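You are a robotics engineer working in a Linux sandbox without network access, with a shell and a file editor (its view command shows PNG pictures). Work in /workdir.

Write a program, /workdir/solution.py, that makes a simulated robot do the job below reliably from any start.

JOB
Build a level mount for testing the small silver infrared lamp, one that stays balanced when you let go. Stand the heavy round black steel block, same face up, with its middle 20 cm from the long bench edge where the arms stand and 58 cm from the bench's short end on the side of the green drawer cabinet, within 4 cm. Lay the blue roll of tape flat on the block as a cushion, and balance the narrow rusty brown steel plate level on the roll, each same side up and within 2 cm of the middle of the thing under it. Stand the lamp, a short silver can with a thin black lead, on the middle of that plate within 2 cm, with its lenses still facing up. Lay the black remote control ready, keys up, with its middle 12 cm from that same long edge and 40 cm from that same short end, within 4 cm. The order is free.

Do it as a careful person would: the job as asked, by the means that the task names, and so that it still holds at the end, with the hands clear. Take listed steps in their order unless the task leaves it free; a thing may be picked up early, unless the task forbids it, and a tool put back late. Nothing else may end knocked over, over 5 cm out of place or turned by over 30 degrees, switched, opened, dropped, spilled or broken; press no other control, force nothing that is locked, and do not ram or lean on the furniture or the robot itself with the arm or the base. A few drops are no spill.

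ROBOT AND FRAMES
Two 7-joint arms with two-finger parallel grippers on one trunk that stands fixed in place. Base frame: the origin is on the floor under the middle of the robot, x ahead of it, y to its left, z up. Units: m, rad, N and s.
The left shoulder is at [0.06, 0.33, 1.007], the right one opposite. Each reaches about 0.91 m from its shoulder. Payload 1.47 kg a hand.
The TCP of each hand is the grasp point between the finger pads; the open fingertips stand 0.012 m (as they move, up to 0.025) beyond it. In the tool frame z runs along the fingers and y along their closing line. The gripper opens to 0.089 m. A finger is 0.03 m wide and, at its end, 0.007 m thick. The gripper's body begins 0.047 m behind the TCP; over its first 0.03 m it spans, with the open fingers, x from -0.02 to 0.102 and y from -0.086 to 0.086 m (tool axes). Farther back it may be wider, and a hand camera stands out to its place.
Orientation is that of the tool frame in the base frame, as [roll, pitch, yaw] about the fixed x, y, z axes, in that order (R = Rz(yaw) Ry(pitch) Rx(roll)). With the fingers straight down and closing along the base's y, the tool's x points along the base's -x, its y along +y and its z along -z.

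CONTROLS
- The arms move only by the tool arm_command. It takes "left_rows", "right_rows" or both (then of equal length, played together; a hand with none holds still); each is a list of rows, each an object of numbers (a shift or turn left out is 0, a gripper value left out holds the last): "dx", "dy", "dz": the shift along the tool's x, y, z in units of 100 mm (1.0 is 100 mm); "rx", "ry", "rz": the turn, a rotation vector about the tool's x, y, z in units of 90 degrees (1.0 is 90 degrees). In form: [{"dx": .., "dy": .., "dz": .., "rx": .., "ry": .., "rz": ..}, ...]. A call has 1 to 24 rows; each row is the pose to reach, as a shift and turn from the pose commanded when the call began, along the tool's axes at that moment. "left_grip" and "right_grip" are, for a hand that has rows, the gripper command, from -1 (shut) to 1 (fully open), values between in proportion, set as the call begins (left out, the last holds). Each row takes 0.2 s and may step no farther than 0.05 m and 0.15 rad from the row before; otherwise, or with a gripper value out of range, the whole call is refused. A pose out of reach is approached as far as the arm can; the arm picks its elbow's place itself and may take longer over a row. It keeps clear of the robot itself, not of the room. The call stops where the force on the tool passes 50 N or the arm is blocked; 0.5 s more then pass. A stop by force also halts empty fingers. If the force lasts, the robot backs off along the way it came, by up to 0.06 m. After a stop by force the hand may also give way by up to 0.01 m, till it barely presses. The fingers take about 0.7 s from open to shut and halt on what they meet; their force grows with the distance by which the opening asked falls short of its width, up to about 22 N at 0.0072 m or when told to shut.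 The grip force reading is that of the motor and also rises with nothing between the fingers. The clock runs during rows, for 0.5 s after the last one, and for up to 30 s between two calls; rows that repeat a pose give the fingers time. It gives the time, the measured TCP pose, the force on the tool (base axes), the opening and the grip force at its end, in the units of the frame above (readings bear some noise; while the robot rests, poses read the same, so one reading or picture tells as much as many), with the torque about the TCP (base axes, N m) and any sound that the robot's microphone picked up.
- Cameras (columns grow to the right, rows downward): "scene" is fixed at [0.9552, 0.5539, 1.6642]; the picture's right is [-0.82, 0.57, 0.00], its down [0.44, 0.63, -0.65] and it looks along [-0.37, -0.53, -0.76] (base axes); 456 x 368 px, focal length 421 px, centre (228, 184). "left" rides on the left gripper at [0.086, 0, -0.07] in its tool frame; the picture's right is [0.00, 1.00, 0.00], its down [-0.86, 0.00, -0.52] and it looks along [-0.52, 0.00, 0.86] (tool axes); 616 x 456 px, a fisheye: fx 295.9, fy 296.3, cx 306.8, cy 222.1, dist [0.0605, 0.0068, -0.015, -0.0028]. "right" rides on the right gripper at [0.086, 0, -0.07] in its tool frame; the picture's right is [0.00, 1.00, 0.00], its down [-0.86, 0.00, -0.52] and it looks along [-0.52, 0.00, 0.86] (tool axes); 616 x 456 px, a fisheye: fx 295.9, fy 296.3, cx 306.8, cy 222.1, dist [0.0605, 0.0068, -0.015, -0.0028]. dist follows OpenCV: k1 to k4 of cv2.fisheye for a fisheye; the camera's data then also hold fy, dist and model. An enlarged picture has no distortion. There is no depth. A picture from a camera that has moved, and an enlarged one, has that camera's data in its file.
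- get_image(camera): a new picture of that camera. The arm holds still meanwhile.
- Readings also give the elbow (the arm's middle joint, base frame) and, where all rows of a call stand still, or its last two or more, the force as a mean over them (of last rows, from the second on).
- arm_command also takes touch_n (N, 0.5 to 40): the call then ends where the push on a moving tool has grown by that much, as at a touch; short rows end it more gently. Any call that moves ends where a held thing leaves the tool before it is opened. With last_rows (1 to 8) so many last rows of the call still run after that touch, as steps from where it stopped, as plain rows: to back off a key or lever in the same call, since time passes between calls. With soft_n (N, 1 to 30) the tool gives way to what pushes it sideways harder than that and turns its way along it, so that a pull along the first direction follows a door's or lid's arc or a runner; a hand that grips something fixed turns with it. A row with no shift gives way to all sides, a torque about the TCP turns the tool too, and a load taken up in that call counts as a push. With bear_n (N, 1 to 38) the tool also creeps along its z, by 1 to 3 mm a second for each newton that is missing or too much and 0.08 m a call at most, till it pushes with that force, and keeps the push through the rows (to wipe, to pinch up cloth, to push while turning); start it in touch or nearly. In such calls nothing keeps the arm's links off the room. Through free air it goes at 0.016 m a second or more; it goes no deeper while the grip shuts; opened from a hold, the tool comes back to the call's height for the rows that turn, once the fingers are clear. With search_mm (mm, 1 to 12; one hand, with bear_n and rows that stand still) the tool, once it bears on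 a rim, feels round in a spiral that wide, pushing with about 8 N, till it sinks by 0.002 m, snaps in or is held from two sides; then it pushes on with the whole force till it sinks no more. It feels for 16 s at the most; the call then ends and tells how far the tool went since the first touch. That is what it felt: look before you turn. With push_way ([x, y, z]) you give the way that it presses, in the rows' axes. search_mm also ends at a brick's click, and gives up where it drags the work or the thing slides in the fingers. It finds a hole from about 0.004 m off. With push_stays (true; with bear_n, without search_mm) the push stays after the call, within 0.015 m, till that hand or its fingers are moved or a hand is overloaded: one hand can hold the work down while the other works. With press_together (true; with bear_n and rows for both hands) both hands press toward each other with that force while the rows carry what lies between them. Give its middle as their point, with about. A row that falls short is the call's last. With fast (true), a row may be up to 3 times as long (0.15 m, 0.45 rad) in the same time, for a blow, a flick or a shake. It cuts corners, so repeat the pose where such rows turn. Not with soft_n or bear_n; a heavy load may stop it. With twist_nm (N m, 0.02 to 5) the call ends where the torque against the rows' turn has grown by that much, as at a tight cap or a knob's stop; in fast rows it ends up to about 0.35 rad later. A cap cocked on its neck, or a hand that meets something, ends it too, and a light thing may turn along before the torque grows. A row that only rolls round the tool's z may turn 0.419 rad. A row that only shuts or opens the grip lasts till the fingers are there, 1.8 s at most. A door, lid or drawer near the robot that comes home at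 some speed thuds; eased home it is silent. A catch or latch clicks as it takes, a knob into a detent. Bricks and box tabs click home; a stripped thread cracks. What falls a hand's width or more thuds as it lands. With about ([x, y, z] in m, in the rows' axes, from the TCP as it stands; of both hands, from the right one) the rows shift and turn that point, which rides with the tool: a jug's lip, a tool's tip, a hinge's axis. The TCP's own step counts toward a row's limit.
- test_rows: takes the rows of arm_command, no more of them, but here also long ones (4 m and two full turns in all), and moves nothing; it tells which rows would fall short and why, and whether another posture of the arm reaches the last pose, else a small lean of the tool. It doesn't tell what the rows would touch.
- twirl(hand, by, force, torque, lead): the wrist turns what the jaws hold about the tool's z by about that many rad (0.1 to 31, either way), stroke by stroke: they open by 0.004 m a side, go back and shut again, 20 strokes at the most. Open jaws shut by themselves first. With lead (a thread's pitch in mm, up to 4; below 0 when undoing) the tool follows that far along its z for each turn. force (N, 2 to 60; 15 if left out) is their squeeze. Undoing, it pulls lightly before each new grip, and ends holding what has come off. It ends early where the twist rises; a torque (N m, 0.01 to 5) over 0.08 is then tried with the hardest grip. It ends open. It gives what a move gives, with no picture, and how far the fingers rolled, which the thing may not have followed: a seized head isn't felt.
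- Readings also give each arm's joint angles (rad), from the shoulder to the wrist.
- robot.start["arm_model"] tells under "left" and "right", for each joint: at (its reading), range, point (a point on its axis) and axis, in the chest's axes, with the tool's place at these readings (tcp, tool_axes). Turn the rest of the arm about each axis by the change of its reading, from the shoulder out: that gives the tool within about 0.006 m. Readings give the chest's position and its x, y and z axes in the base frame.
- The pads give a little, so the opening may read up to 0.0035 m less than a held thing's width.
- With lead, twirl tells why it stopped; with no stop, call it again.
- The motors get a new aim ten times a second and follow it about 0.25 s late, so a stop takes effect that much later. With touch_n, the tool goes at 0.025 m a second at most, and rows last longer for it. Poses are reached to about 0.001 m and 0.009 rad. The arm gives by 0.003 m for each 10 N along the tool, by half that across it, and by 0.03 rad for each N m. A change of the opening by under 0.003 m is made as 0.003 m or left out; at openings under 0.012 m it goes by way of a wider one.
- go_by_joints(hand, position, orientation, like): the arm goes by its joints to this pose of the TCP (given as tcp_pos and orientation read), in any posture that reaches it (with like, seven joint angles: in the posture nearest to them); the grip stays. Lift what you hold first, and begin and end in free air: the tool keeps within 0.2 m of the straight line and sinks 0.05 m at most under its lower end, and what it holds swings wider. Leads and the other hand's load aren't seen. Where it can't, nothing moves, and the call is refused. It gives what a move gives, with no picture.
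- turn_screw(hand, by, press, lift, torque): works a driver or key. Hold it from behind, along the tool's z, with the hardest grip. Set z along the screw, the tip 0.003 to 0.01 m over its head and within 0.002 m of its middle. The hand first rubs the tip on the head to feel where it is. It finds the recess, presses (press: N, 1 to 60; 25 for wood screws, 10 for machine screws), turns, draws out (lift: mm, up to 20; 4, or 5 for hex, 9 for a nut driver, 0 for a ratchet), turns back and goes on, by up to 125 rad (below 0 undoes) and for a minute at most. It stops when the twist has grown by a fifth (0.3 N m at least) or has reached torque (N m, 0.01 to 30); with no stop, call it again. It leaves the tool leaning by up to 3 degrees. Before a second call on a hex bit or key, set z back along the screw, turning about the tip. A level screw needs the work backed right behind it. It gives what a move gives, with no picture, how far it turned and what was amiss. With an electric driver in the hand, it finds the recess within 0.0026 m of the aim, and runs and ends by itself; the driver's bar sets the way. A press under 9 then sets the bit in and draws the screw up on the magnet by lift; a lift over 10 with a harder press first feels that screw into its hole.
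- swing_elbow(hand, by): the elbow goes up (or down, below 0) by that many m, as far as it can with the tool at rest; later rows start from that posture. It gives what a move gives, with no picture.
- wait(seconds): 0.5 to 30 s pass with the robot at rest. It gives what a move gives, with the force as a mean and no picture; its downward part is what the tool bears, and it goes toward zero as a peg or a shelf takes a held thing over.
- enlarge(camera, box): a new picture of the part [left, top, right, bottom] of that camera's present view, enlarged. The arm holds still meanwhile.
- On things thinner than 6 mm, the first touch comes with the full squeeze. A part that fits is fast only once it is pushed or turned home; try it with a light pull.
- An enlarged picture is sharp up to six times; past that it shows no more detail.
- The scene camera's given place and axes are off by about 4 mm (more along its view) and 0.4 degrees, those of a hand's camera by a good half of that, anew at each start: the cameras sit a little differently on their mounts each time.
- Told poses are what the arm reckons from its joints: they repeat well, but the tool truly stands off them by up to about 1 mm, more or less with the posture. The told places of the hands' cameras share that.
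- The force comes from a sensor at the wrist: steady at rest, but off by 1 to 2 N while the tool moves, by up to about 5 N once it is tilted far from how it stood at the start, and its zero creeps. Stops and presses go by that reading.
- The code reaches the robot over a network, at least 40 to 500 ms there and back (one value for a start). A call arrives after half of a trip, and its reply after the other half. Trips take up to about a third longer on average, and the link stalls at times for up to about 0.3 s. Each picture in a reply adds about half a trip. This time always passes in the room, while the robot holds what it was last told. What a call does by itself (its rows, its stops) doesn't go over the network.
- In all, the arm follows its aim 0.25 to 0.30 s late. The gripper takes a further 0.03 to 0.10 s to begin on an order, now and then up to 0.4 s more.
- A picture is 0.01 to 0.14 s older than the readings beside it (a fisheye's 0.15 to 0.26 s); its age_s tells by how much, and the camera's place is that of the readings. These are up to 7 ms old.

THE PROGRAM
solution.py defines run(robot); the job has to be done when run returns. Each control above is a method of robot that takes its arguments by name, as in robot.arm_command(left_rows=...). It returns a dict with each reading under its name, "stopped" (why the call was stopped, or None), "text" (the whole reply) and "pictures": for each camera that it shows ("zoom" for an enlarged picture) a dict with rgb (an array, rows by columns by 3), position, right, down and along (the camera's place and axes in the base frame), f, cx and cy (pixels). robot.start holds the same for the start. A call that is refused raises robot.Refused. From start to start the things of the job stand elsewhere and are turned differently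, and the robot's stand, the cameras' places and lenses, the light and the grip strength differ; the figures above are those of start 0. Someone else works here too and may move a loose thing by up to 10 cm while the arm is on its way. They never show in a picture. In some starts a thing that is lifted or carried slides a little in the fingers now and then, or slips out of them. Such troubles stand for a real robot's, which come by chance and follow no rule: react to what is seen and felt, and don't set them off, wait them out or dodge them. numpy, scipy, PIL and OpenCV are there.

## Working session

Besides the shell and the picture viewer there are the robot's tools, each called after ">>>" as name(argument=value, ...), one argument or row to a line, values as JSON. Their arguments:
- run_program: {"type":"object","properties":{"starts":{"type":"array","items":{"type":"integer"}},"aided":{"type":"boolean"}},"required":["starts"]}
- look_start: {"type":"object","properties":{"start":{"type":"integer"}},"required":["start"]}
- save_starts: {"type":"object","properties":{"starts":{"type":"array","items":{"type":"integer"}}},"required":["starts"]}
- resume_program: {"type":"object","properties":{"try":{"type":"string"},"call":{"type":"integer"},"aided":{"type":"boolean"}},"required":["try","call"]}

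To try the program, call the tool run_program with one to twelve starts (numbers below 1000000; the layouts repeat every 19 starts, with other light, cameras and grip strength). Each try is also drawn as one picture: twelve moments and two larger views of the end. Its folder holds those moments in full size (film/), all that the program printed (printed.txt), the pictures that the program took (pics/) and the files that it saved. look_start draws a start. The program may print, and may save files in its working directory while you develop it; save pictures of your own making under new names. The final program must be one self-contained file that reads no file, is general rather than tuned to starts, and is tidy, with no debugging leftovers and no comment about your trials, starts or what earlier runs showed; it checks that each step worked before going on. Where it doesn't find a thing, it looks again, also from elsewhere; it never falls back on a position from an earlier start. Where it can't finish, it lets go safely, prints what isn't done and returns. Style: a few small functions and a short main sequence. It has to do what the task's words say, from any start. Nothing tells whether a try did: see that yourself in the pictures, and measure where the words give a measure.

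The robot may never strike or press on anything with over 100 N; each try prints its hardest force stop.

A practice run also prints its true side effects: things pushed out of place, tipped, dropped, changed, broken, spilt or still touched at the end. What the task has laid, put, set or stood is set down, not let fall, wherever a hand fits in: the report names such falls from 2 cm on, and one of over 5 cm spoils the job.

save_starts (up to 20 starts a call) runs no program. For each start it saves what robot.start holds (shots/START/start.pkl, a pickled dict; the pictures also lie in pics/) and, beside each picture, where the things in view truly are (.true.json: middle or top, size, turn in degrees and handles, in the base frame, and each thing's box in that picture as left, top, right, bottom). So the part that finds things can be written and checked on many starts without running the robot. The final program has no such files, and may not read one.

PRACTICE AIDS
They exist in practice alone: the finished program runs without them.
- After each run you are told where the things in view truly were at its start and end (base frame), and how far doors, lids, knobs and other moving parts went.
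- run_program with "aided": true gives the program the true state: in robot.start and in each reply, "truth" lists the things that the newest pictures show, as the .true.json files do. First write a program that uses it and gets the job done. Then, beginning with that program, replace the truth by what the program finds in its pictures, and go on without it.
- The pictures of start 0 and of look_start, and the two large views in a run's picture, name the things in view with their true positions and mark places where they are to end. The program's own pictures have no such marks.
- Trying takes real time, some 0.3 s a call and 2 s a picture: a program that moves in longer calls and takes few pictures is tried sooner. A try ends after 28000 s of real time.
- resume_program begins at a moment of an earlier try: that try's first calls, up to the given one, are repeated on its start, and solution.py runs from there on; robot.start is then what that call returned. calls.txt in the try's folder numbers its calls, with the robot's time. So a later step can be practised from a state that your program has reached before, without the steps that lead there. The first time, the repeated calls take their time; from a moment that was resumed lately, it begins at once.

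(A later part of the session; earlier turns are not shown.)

```bash
cd /workdir && sed "s/'//g; s/stopped in row.*/STOP/" runs/007_start7/log.txt | grep -v TEXT | cut -c1-170 | awk '/PLAN steel plate/{f=1} f' | head -150
```

```text
123.1 PLAN steel plate right yaw/lean/end [80.0, 25.0, 45.0] off 0 lift 0.928 end [0.675, 0.083] cpu 0.0
124.4    r 1  [0.6284, -0.1065, 1.0098] F [0.1, -0.2, 0.2] w 0.0861 q [0.2, 0.1, 0.2, 2.0, -0.0, 0.5, 0.0]  
125.8    r 3 {right_grip: 0.4943820224719102} [0.6285, -0.1064, 1.0102] F [0.1, -0.3, 0.2] w 0.0659 q [0.2, 0.1, 0.2, 2.0, -0.0, 0.5, 0.0]  
128.3    r 9  [0.6631, -0.0981, 1.01] F [0.0, -0.1, -0.3] w 0.0659 q [-0.1, 0.5, 0.4, 1.4, 0.2, 1.1, -1.2]  
129.3    r 2  [0.6642, -0.0982, 0.9439] F [0.1, -0.3, 0.2] w 0.0659 q [-0.1, 0.5, 0.4, 1.5, 0.2, 0.9, -1.3]  
129.3 match 21 steel plate r 0.02 base 0.86 score 0.82 ([0.664, -0.095], 81) (err, [0.0, 1.0], z, 0.86, tilt, 0)
131.8    r 8 {touch_n: 6} [0.6628, -0.0978, 0.9081] F [0.0, -0.4, 0.2] w 0.0659 q [-0.1, 0.6, 0.4, 1.6, 0.2, 0.9, -1.3]  
133.6    r 5 {touch_n: 6} [0.6636, -0.0988, 0.8889] F [-0.1, -0.4, 0.3] w 0.0659 q [-0.1, 0.6, 0.4, 1.6, 0.2, 0.8, -1.3]  
135.2    r 3 {right_grip: -1.0} [0.6638, -0.0988, 0.8892] F [-0.2, 0.0, 0.2] w 0.0428 q [-0.1, 0.6, 0.4, 1.6, 0.2, 0.8, -1.3]  
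137.2    r 6  [0.6632, -0.0994, 0.9568] F [0.1, -0.4, -1.6] w 0.0428 q [-0.1, 0.5, 0.4, 1.5, 0.2, 1.0, -1.3]  
139.4    r 7  [0.6874, -0.0194, 0.9561] F [0.1, -0.4, -1.4] w 0.0428 q [0.3, 0.5, 0.2, 1.5, 0.1, 0.7, -0.4]  
139.4 match 22 roll of tape r 0.03 base 0.894 score 0.78 ([0.673, 0.086], 0) (err, [-2.0, 4.0], z, 0.894, tilt, 0)
141.4    r 7  [0.6766, 0.0463, 0.9574] F [0.1, -0.5, -0.1] w 0.0 q [0.4, 0.6, 0.2, 1.4, 0.0, 0.7, -0.3] STOP
141.4 SAY Trying again: carrying the steel plate failed (STOP
142.6    r 3  [0.6766, 0.0462, 1.01] F [0.3, -0.3, 0.0] w 0.0 q [0.4, 0.6, 0.2, 1.3, 0.0, 0.9, -0.3]  
144.4    r 3 {right_grip: 1.0} [0.6767, 0.0463, 1.0103] F [0.2, -0.3, 0.1] w 0.0888 q [0.4, 0.6, 0.2, 1.3, 0.0, 0.9, -0.3]  
145.8    r 3  [0.6439, 0.0261, 1.0496] F [0.3, -0.4, 0.2] w 0.0888 q [0.5, 0.3, 0.1, 1.6, -0.1, 0.7, 0.0]  
145.8 match 23 steel plate r 0.16 base 0.86 score 0.77 ([0.684, 0.018], 40) (err, [2.0, 3.0], z, 0.86, tilt, 2)
145.8 match 23 steel plate r 0.16 base 0.913 score 0.46 ([0.688, 0.03], 41) (err, [6.0, 15.0], z, 0.86, tilt, 2)
150.8    r 16  [0.3236, -0.4726, 1.1782] F [0.3, -0.4, 0.1] w 0.0888 q [0.0, -0.7, -0.3, 2.1, -0.3, 1.6, 0.3]  
154.9    l 13  [0.6353, 0.1001, 1.0446] F [-0.2, 0.6, 0.0] w 0.0888 q [0.7, 0.1, -0.3, 1.9, 0.1, 0.6, -0.0]  
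154.9 match 24 roll of tape r 0.16 base 0.86 score 0.35 ([0.676, 0.088], 0) (err, [1.0, 6.0], z, 0.894, tilt, 0)
154.9 match 24 roll of tape r 0.16 base 0.894 score 0.84 ([0.674, 0.086], 0) (err, [-1.0, 4.0], z, 0.894, tilt, 0)
154.9 PLAN steel plate right yaw/lean/end [40.0, 35.0, 40.0] off 0 lift 0.928 end [0.674, 0.086] cpu 0.1
159.2    l 13  [0.325, 0.4742, 1.1769] F [0.5, 0.3, 0.2] w 0.0888 q [0.3, -0.8, -0.4, 2.1, -0.4, 1.6, 0.4]  
161.7    r 3 {right_grip: 0.4943820224719102} [0.3235, -0.4727, 1.1782] F [0.2, -0.6, 0.3] w 0.0659 q [0.0, -0.7, -0.3, 2.1, -0.3, 1.6, 0.3]  
165.5    r 16  [0.6781, 0.0133, 1.0112] F [0.4, -1.2, 0.5] w 0.0659 q [0.4, 0.4, 0.1, 1.6, 0.2, 0.5, -0.4]  
166.6    r 2  [0.6779, 0.0145, 0.9439] F [0.2, -0.5, 0.4] w 0.0659 q [0.4, 0.5, 0.1, 1.7, 0.2, 0.4, -0.4]  
166.6 match 25 steel plate r 0.02 base 0.86 score 0.77 ([0.684, 0.016], 40) (err, [2.0, 1.0], z, 0.86, tilt, 2)
168.9    r 8 {touch_n: 6} [0.679, 0.0138, 0.9236] F [0.2, -0.4, 0.0] w 0.0659 q [0.4, 0.5, 0.1, 1.7, 0.2, 0.3, -0.4] STOP
170.3    r 9 {touch_n: 6} [0.6788, 0.0127, 0.9217] F [0.4, -0.3, 0.0] w 0.0659 q [0.4, 0.5, 0.1, 1.7, 0.2, 0.3, -0.4] STOP
172.3    r 21 {touch_n: 6} [0.6787, 0.013, 0.9201] F [-0.2, -0.8, 1.0] w 0.0659 q [0.4, 0.5, 0.1, 1.7, 0.3, 0.3, -0.4] STOP
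172.3 SAY Trying again: a finger met something beside the steel plate
173.7    r 4  [0.678, 0.0137, 1.0099] F [0.2, -0.7, -0.1] w 0.0659 q [0.4, 0.4, 0.1, 1.6, 0.2, 0.5, -0.4]  
175.4    r 3 {right_grip: 1.0} [0.678, 0.0138, 1.0103] F [0.2, -0.8, 0.1] w 0.0888 q [0.4, 0.4, 0.1, 1.6, 0.2, 0.5, -0.4]  
176.6    r 2  [0.6505, -0.0012, 1.0505] F [0.3, -0.4, 0.1] w 0.0888 q [0.6, 0.3, -0.1, 1.6, 0.0, 0.7, -0.0]  
176.6 match 26 steel plate r 0.16 base 0.86 score 0.76 ([0.684, 0.019], 40) (err, [2.0, 4.0], z, 0.86, tilt, 2)
176.6 match 26 steel plate r 0.16 base 0.913 score 0.49 ([0.687, 0.026], 44) (err, [5.0, 11.0], z, 0.86, tilt, 2)
181.4    r 15  [0.3254, -0.4733, 1.1778] F [-0.1, -0.6, 0.1] w 0.0888 q [0.2, -0.8, -0.3, 2.1, -0.3, 1.6, 0.3]  
184.8    l 13  [0.6377, 0.0999, 1.0436] F [0.0, 0.6, -0.3] w 0.0888 q [0.7, 0.1, -0.3, 1.9, 0.1, 0.6, -0.0]  
184.8 match 27 roll of tape r 0.16 base 0.86 score 0.35 ([0.677, 0.094], 0) (err, [-0.0, 7.0], z, 0.894, tilt, 0)
184.8 match 27 roll of tape r 0.16 base 0.894 score 0.84 ([0.675, 0.09], 0) (err, [-2.0, 3.0], z, 0.894, tilt, 0)
184.8 PLAN steel plate right yaw/lean/end [40.0, 40.0, 41.0] off 0 lift 0.928 end [0.675, 0.09] cpu 0.1
188.3    l 13  [0.3233, 0.4748, 1.1771] F [0.7, 0.2, -0.3] w 0.0888 q [0.3, -0.8, -0.4, 2.1, -0.4, 1.7, 0.4]  
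190.8    r 3 {right_grip: 0.4943820224719102} [0.3243, -0.4738, 1.1774] F [0.3, -0.6, 0.2] w 0.0659 q [0.2, -0.8, -0.3, 2.1, -0.3, 1.6, 0.3]  
194.8    r 16  [0.6771, 0.0137, 1.0077] F [0.3, -1.0, -0.1] w 0.0659 q [0.5, 0.4, -0.0, 1.7, 0.4, 0.4, -0.5]  
196.0    r 2  [0.6784, 0.0148, 0.9446] F [0.3, -0.8, 0.1] w 0.0659 q [0.5, 0.5, 0.0, 1.8, 0.5, 0.3, -0.6]  
196.0 match 28 steel plate r 0.02 base 0.86 score 0.73 ([0.683, 0.017], 40) (err, [1.0, 2.0], z, 0.86, tilt, 2)
198.5    r 8 {touch_n: 6} [0.6781, 0.0139, 0.9179] F [0.4, -0.7, -0.2] w 0.0659 q [0.5, 0.5, 0.1, 1.8, 0.5, 0.2, -0.7] STOP
200.6    r 8 {touch_n: 6} [0.6778, 0.0125, 0.9036] F [0.3, -1.4, 0.3] w 0.0659 q [0.4, 0.5, 0.1, 1.8, 0.6, 0.1, -0.7] STOP
202.2    r 10 {touch_n: 6} [0.6776, 0.0131, 0.9043] F [0.3, -2.1, 0.8] w 0.0659 q [0.4, 0.5, 0.1, 1.8, 0.6, 0.1, -0.7] STOP
202.2 SAY Trying again: a finger met something beside the steel plate
203.8    r 5  [0.6783, 0.0137, 1.0097] F [0.6, -0.7, -0.1] w 0.0659 q [0.5, 0.4, -0.0, 1.7, 0.4, 0.4, -0.5]  
205.2    r 3 {right_grip: 1.0} [0.6781, 0.014, 1.0098] F [0.5, -0.7, -0.1] w 0.0888 q [0.5, 0.4, -0.0, 1.7, 0.4, 0.4, -0.5]  
206.5    r 3  [0.6504, -0.0004, 1.0499] F [0.2, -0.7, 0.0] w 0.0888 q [0.7, 0.3, -0.2, 1.6, 0.1, 0.7, -0.1]  
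206.5 match 29 steel plate r 0.16 base 0.86 score 0.74 ([0.684, 0.019], 40) (err, [2.0, 4.0], z, 0.86, tilt, 2)
206.5 match 29 steel plate r 0.16 base 0.913 score 0.48 ([0.692, 0.029], 50) (err, [10.0, 14.0], z, 0.86, tilt, 2)
210.5    r 15  [0.3241, -0.4743, 1.1787] F [0.0, -0.7, 0.1] w 0.0888 q [0.3, -0.8, -0.4, 2.0, -0.4, 1.7, 0.4]  
214.6    l 13  [0.6374, 0.105, 1.0459] F [-0.1, 0.7, -0.1] w 0.0888 q [0.7, 0.1, -0.4, 1.9, 0.1, 0.6, -0.1]  
214.6 match 30 roll of tape r 0.16 base 0.86 score 0.36 ([0.677, 0.096], 0) (err, [-1.0, 7.0], z, 0.894, tilt, 0)
214.6 match 30 roll of tape r 0.16 base 0.894 score 0.84 ([0.676, 0.093], 0) (err, [-2.0, 4.0], z, 0.894, tilt, 0)
214.6 PLAN roll of tape left yaw/lean/end [-15.0, 5.0, -15.0] off 0 lift 0.909 end [0.675, 0.083] cpu 0.2
217.0    l 3 {left_grip: 0.9325842696629212} [0.6382, 0.1043, 1.0462] F [-0.1, 0.6, -0.1] w 0.0861 q [0.7, 0.1, -0.4, 1.9, 0.1, 0.6, -0.1]  
218.5    l 4  [0.6749, 0.0927, 1.0101] F [0.1, 0.2, 0.5] w 0.0861 q [0.6, 0.6, -0.4, 1.1, 0.2, 1.4, 0.0]  
220.1    l 1  [0.6755, 0.093, 0.9763] F [0.3, 0.4, 0.2] w 0.0861 q [0.6, 0.6, -0.4, 1.2, 0.2, 1.3, -0.0]  
220.1 match 31 roll of tape r 0.02 base 0.894 score 0.8 ([0.675, 0.092], 0) (err, [-3.0, 3.0], z, 0.894, tilt, 0)
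222.2    l 6 {touch_n: 6} [0.6749, 0.0925, 0.95] F [0.2, 0.4, 0.3] w 0.0861 q [0.6, 0.6, -0.4, 1.2, 0.2, 1.2, -0.0]  
224.4    l 8 {touch_n: 6} [0.6754, 0.0919, 0.9213] F [0.3, 0.5, 0.2] w 0.0861 q [0.6, 0.7, -0.4, 1.3, 0.2, 1.1, -0.0]  
226.8    l 3 {left_grip: -1.0} [0.6755, 0.092, 0.9216] F [0.1, 0.6, 1.7] w 0.0601 q [0.6, 0.7, -0.4, 1.3, 0.2, 1.1, -0.0]  
227.9    l 2  [0.6746, 0.0929, 0.9357] F [0.3, 0.6, -0.3] w 0.0601 q [0.6, 0.6, -0.4, 1.3, 0.2, 1.2, -0.0]  
228.9    l 1  [0.6749, 0.0826, 0.9357] F [0.2, 0.5, -0.1] w 0.0601 q [0.6, 0.7, -0.3, 1.2, 0.2, 1.2, 0.0]  
229.7    l 1 {touch_n: 4} [0.6735, 0.0828, 0.9344] F [0.2, 0.4, -0.1] w 0.0601 q [0.6, 0.7, -0.3, 1.3, 0.2, 1.2, 0.0]  
232.7    l 18 {touch_n: 3} [0.6743, 0.0828, 0.9218] F [0.2, 0.6, 0.6] w 0.0601 q [0.6, 0.7, -0.3, 1.3, 0.2, 1.1, 0.0] STOP
234.4    l 3 {left_grip: 0.9325842696629212} [0.6743, 0.0828, 0.9218] F [0.2, 0.6, 0.1] w 0.0861 q [0.6, 0.7, -0.3, 1.3, 0.2, 1.1, 0.0]  
236.1    l 5  [0.6735, 0.0824, 0.9703] F [-0.3, -0.2, -0.2] w 0.0861 q [0.6, 0.6, -0.3, 1.2, 0.2, 1.3, 0.0]  
237.2    l 2  [0.6739, 0.0828, 1.0088] F [0.1, 0.5, -0.2] w 0.0861 q [0.6, 0.7, -0.3, 1.1, 0.2, 1.4, 0.0]  
238.7    l 4  [0.6387, 0.0973, 1.0453] F [-0.1, 0.5, -0.2] w 0.0861 q [0.7, 0.1, -0.4, 1.9, 0.1, 0.6, -0.1]  
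238.7 match 32 roll of tape r 0.16 base 0.86 score 0.32 ([0.679, 0.089], 0) (err, [2.0, 7.0], z, 0.894, tilt, 0)
238.7 match 32 roll of tape r 0.16 base 0.894 score 0.84 ([0.676, 0.087], 0) (err, [-1.0, 5.0], z, 0.894, tilt, 0)
240.0    l 2  [0.6493, 0.036, 1.0496] F [-0.1, 0.8, -0.1] w 0.0861 q [0.7, 0.3, -0.3, 1.7, 0.1, 0.7, -0.1]  
240.0 match 33 steel plate r 0.16 base 0.86 score 0.74 ([0.683, 0.021], 42) (err, [1.0, 6.0], z, 0.86, tilt, 2)
240.0 match 33 steel plate r 0.16 base 0.913 score 0.48 ([0.687, 0.028], 42) (err, [5.0, 13.0], z, 0.86, tilt, 2)
240.0 PLAN steel plate right yaw/lean/end [42.0, 40.0, 42.0] off 0 lift 0.928 end [0.676, 0.087] cpu 0.1
244.1    l 15  [0.3225, 0.4747, 1.1746] F [0.1, 0.5, -0.2] w 0.0861 q [0.4, -0.8, -0.4, 2.1, -0.4, 1.7, 0.5]  
245.5    r 3 {right_grip: 0.4943820224719102} [0.3243, -0.4728, 1.1784] F [0.1, -0.6, 0.2] w 0.0668 q [0.3, -0.8, -0.4, 2.0, -0.4, 1.7, 0.4]  
249.5    r 16  [0.6765, 0.0163, 1.0096] F [0.0, -0.8, 0.5] w 0.0668 q [0.7, 0.4, -0.3, 1.7, 0.6, 0.4, -0.7]  
250.6    r 2  [0.6779, 0.0156, 0.944] F [0.1, -0.9, 0.3] w 0.0668 q [0.6, 0.5, -0.1, 1.7, 0.7, 0.3, -0.8]  
250.6 match 34 steel plate r 0.02 base 0.86 score 0.72 ([0.683, 0.017], 40) (err, [1.0, 2.0], z, 0.86, tilt, 2)
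253.0    r 8 {touch_n: 6} [0.6779, 0.014, 0.9227] F [0.5, -1.1, 0.3] w 0.0668 q [0.6, 0.5, -0.1, 1.7, 0.8, 0.3, -0.9] STOP
254.3    r 9 {touch_n: 6} [0.6771, 0.015, 0.9211] F [0.0, -0.4, 0.5] w 0.0668 q [0.6, 0.5, -0.1, 1.7, 0.8, 0.3, -0.9] STOP
256.2    r 21 {touch_n: 6} [0.6779, 0.0143, 0.9188] F [0.3, -0.6, 0.3] w 0.0668 q [0.6, 0.5, -0.1, 1.7, 0.8, 0.2, -0.9] STOP
256.2 SAY Trying again: a finger met something beside the steel plate
257.8    r 4  [0.6777, 0.0143, 1.0113] F [0.3, -0.8, 0.3] w 0.0668 q [0.7, 0.4, -0.2, 1.7, 0.6, 0.4, -0.7]  
259.5    r 3 {right_grip: 1.0} [0.6777, 0.0142, 1.01] F [0.3, -0.7, 0.2] w 0.0888 q [0.7, 0.4, -0.2, 1.7, 0.6, 0.4, -0.7]  
260.7    r 3  [0.6493, 0.0023, 1.0506] F [0.5, -0.8, 0.0] w 0.0888 q [0.9, 0.3, -0.5, 1.6, 0.2, 0.7, -0.1]  
260.7 match 35 steel plate r 0.16 base 0.86 score 0.71 ([0.684, 0.018], 40) (err, [2.0, 3.0], z, 0.86, tilt, 2)
260.7 match 35 steel plate r 0.16 base 0.913 score 0.51 ([0.687, 0.026], 42) (err, [5.0, 11.0], z, 0.86, tilt, 2)
264.7    r 15  [0.3217, -0.4722, 1.1773] F [0.4, -0.3, 0.0] w 0.0888 q [0.5, -0.9, -0.5, 2.1, -0.5, 1.7, 0.6]  
268.0    l 13  [0.6386, 0.0995, 1.0426] F [-0.3, 0.8, 0.2] w 0.0861 q [0.8, 0.1, -0.4, 1.9, 0.1, 0.6, -0.1]  
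268.0 match 36 roll of tape r 0.16 base 0.86 score 0.31 ([0.68, 0.095], 0) (err, [2.0, 8.0], z, 0.894, tilt, 0)
268.0 match 36 roll of tape r 0.16 base 0.894 score 0.84 ([0.678, 0.091], 0) (err, [0.0, 4.0], z, 0.894, tilt, 0)
268.0 PLAN steel plate right yaw/lean/end [41.0, 40.0, 40.0] off 0 lift 0.928 end [0.678, 0.091] cpu 0.1
271.5    l 13  [0.3233, 0.4741, 1.1759] F [0.9, -0.1, -0.3] w 0.0861 q [0.4, -0.8, -0.4, 2.1, -0.4, 1.7, 0.5]  
273.0    r 3 {right_grip: 0.4943820224719102} [0.3217, -0.4722, 1.1777] F [0.5, -0.6, 0.3] w 0.0659 q [0.5, -0.9, -0.5, 2.0, -0.5, 1.7, 0.6]  
277.6    r 16  [0.6777, 0.0129, 1.0106] F [0.4, -0.8, 0.0] w 0.0659 q [0.9, 0.4, -0.5, 1.7, 0.7, 0.5, -0.7]  
278.7    r 2  [0.6776, 0.0133, 0.9448] F [0.4, -0.7, 1.0] w 0.0659 q [0.9, 0.5, -0.4, 1.7, 0.9, 0.4, -0.9]  
278.7 match 37 steel plate r 0.02 base 0.86 score 0.77 ([0.683, 0.017], 40) (err, [1.0, 2.0], z, 0.86, tilt, 2)
281.9    r 8 {touch_n: 6} [0.6778, 0.0138, 0.9067] F [0.4, -0.8, 0.3] w 0.0659 q [0.8, 0.6, -0.3, 1.7, 1.0, 0.3, -1.0]  
283.3    r 5 {touch_n: 6} [0.6777, 0.0125, 0.9034] F [-0.1, -2.5, 1.0] w 0.0659 q [0.8, 0.6, -0.3, 1.7, 1.0, 0.3, -1.0] STOP
285.1    r 10 {touch_n: 6} [0.6768, 0.0135, 0.903] F [-0.7, -2.7, 1.8] w 0.0659 q [0.8, 0.6, -0.3, 1.7, 1.0, 0.3, -1.0] STOP
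285.1 SAY Trying again: a finger met something beside the steel plate
286.7    r 5  [0.6778, 0.0144, 1.0097] F [0.4, -0.9, 0.0] w 0.0659 q [0.9, 0.4, -0.5, 1.7, 0.7, 0.5, -0.7]  
288.4    r 3 {right_grip: 1.0} [0.6779, 0.0145, 1.0097] F [0.4, -0.9, 0.1] w 0.0888 q [0.9, 0.4, -0.5, 1.7, 0.7, 0.5, -0.7]  
289.8    r 3  [0.6496, -0.0006, 1.0497] F [0.5, -0.6, 0.2] w 0.0888 q [1.1, 0.4, -0.8, 1.6, 0.4, 0.7, -0.2]  
289.8 match 38 steel plate r 0.16 base 0.86 score 0.76 ([0.684, 0.018], 40) (err, [2.0, 3.0], z, 0.86, tilt, 2)
289.8 match 38 steel plate r 0.16 base 0.913 score 0.51 ([0.688, 0.026], 42) (err, [6.0, 11.0], z, 0.86, tilt, 2)
293.8    r 15  [0.3241, -0.4742, 1.1755] F [0.6, -0.1, 0.2] w 0.0888 q [0.7, -1.0, -0.5, 2.0, -0.6, 1.8, 0.7]  
297.1    l 13  [0.643, 0.1059, 1.0443] F [0.2, 0.4, 0.0] w 0.0861 q [0.8, 0.1, -0.4, 1.9, 0.1, 0.6, -0.1]  
297.1 match 39 roll of tape r 0.16 base 0.86 score 0.32 ([0.681, 0.095], 0) (err, [2.0, 5.0], z, 0.894, tilt, 0)
297.1 match 39 roll of tape r 0.16 base 0.894 score 0.84 ([0.68, 0.092], 0) (err, [1.0, 2.0], z, 0.894, tilt, 0)
297.1 PLAN roll of tape left yaw/lean/end [-15.0, 10.0, -15.0] off 0 lift 0.909 end [0.675, 0.083] cpu 0.1
298.7    l 3 {left_grip: 0.9325842696629212} [0.6427, 0.106, 1.0438] F [0.0, 0.7, 0.0] w 0.0861 q [0.8, 0.1, -0.4, 1.9, 0.1, 0.6, -0.1]  
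300.3    l 4  [0.6787, 0.0919, 1.0096] F [0.1, 0.5, 0.1] w 0.0861 q [0.7, 0.6, -0.4, 1.2, 0.2, 1.2, -0.0]  
301.4    l 1  [0.6779, 0.0924, 0.978] F [0.3, 0.8, 0.1] w 0.0861 q [0.7, 0.6, -0.4, 1.3, 0.2, 1.1, -0.0]  
301.4 match 40 roll of tape r 0.02 base 0.894 score 0.8 ([0.677, 0.093], 0) (err, [-2.0, 3.0], z, 0.894, tilt, 0)
303.4    l 6 {touch_n: 6} [0.6773, 0.0921, 0.9516] F [0.2, 0.4, 0.0] w 0.0861 q [0.7, 0.6, -0.4, 1.4, 0.2, 1.1, -0.0]  
305.6    l 8 {touch_n: 6} [0.6773, 0.0923, 0.9218] F [0.3, 0.6, 0.1] w 0.0861 q [0.7, 0.6, -0.4, 1.4, 0.3, 1.0, -0.0]  
307.2    l 3 {left_grip: -1.0} [0.6773, 0.0924, 0.9223] F [0.2, 0.6, 0.3] w 0.0601 q [0.7, 0.6, -0.4, 1.4, 0.3, 1.0, -0.0]  
308.3    l 2  [0.6768, 0.0923, 0.9376] F [0.3, 0.7, -0.4] w 0.0601 q [0.7, 0.6, -0.4, 1.4, 0.2, 1.0, -0.0]  
309.1    l 1  [0.6737, 0.0844, 0.9373] F [0.4, 0.9, -0.3] w 0.0601 q [0.7, 0.6, -0.4, 1.4, 0.2, 1.0, -0.0]  
310.0    l 1 {touch_n: 4} [0.6735, 0.0825, 0.9353] F [0.6, 0.4, -0.4] w 0.0601 q [0.7, 0.6, -0.4, 1.4, 0.2, 1.0, -0.0]  
313.0    l 18 {touch_n: 3} [0.6742, 0.0824, 0.9225] F [-0.1, 0.6, 0.8] w 0.0601 q [0.7, 0.6, -0.4, 1.4, 0.2, 1.0, -0.0] STOP
314.5    l 3 {left_grip: 0.9325842696629212} [0.6742, 0.0824, 0.9225] F [0.3, 0.6, 0.0] w 0.0861 q [0.7, 0.6, -0.4, 1.4, 0.2, 1.0, -0.0]  
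316.1    l 5  [0.6735, 0.0824, 0.9706] F [0.4, 0.5, 0.1] w 0.0861 q [0.7, 0.6, -0.4, 1.3, 0.2, 1.1, 0.0]  
317.2    l 2  [0.6733, 0.083, 1.0095] F [0.3, 0.3, -0.1] w 0.0861 q [0.7, 0.6, -0.4, 1.2, 0.2, 1.2, 0.0]  
318.6    l 4  [0.6377, 0.0964, 1.0454] F [0.0, 0.7, -0.2] w 0.0861 q [0.8, 0.1, -0.4, 1.9, 0.1, 0.6, -0.1]  
318.6 match 41 roll of tape r 0.16 base 0.86 score 0.37 ([0.675, 0.089], 0) (err, [-1.0, 7.0], z, 0.894, tilt, 0)
318.6 match 41 roll of tape r 0.16 base 0.894 score 0.84 ([0.673, 0.086], 0) (err, [-3.0, 4.0], z, 0.894, tilt, 0)
319.9    l 2  [0.6504, 0.0363, 1.0503] F [0.0, 0.8, 0.2] w 0.0863 q [0.8, 0.3, -0.4, 1.7, 0.2, 0.7, -0.1]  
319.9 match 42 steel plate r 0.16 base 0.86 score 0.76 ([0.683, 0.021], 40) (err, [1.0, 6.0], z, 0.86, tilt, 2)
319.9 match 42 steel plate r 0.16 base 0.913 score 0.49 ([0.687, 0.029], 42) (err, [5.0, 14.0], z, 0.86, tilt, 2)
319.9 PLAN steel plate right yaw/lean/end [41.0, 40.0, 41.0] off 0 lift 0.928 end [0.673, 0.086] cpu 0.1
323.9    l 15  [0.3222, 0.4737, 1.1762] F [0.7, 0.4, 0.0] w 0.0861 q [0.4, -0.8, -0.4, 2.1, -0.4, 1.7, 0.5]  
325.4    r 3 {right_grip: 0.4943820224719102} [0.3244, -0.4744, 1.1758] F [0.7, -0.6, 0.2] w 0.0668 q [0.7, -1.0, -0.5, 2.0, -0.6, 1.8, 0.7]  
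330.3    r 16  [0.6771, 0.0166, 1.0116] F [0.5, -0.6, -0.2] w 0.0668 q [1.1, 0.5, -0.7, 1.6, 0.9, 0.6, -0.8]  
332.1    r 2  [0.6768, 0.0172, 0.9421] F [0.5, -0.8, 0.2] w 0.0668 q [1.0, 0.6, -0.6, 1.7, 1.1, 0.4, -1.0]  
332.1 match 43 steel plate r 0.02 base 0.86 score 0.77 ([0.683, 0.016], 40) (err, [1.0, 1.0], z, 0.86, tilt, 2)
334.4    r 7 {touch_n: 6} [0.6772, 0.0152, 0.9239] F [0.6, -0.9, 0.2] w 0.0668 q [1.0, 0.6, -0.6, 1.7, 1.1, 0.4, -1.0] STOP
335.7    r 9 {touch_n: 6} [0.6776, 0.0146, 0.9211] F [0.8, -0.6, 0.1] w 0.0668 q [1.0, 0.6, -0.6, 1.7, 1.1, 0.4, -1.0] STOP
337.5    r 21 {touch_n: 6} [0.6766, 0.0146, 0.919] F [0.7, -0.7, 0.1] w 0.0668 q [1.0, 0.6, -0.6, 1.7, 1.1, 0.4, -1.0] STOP
```

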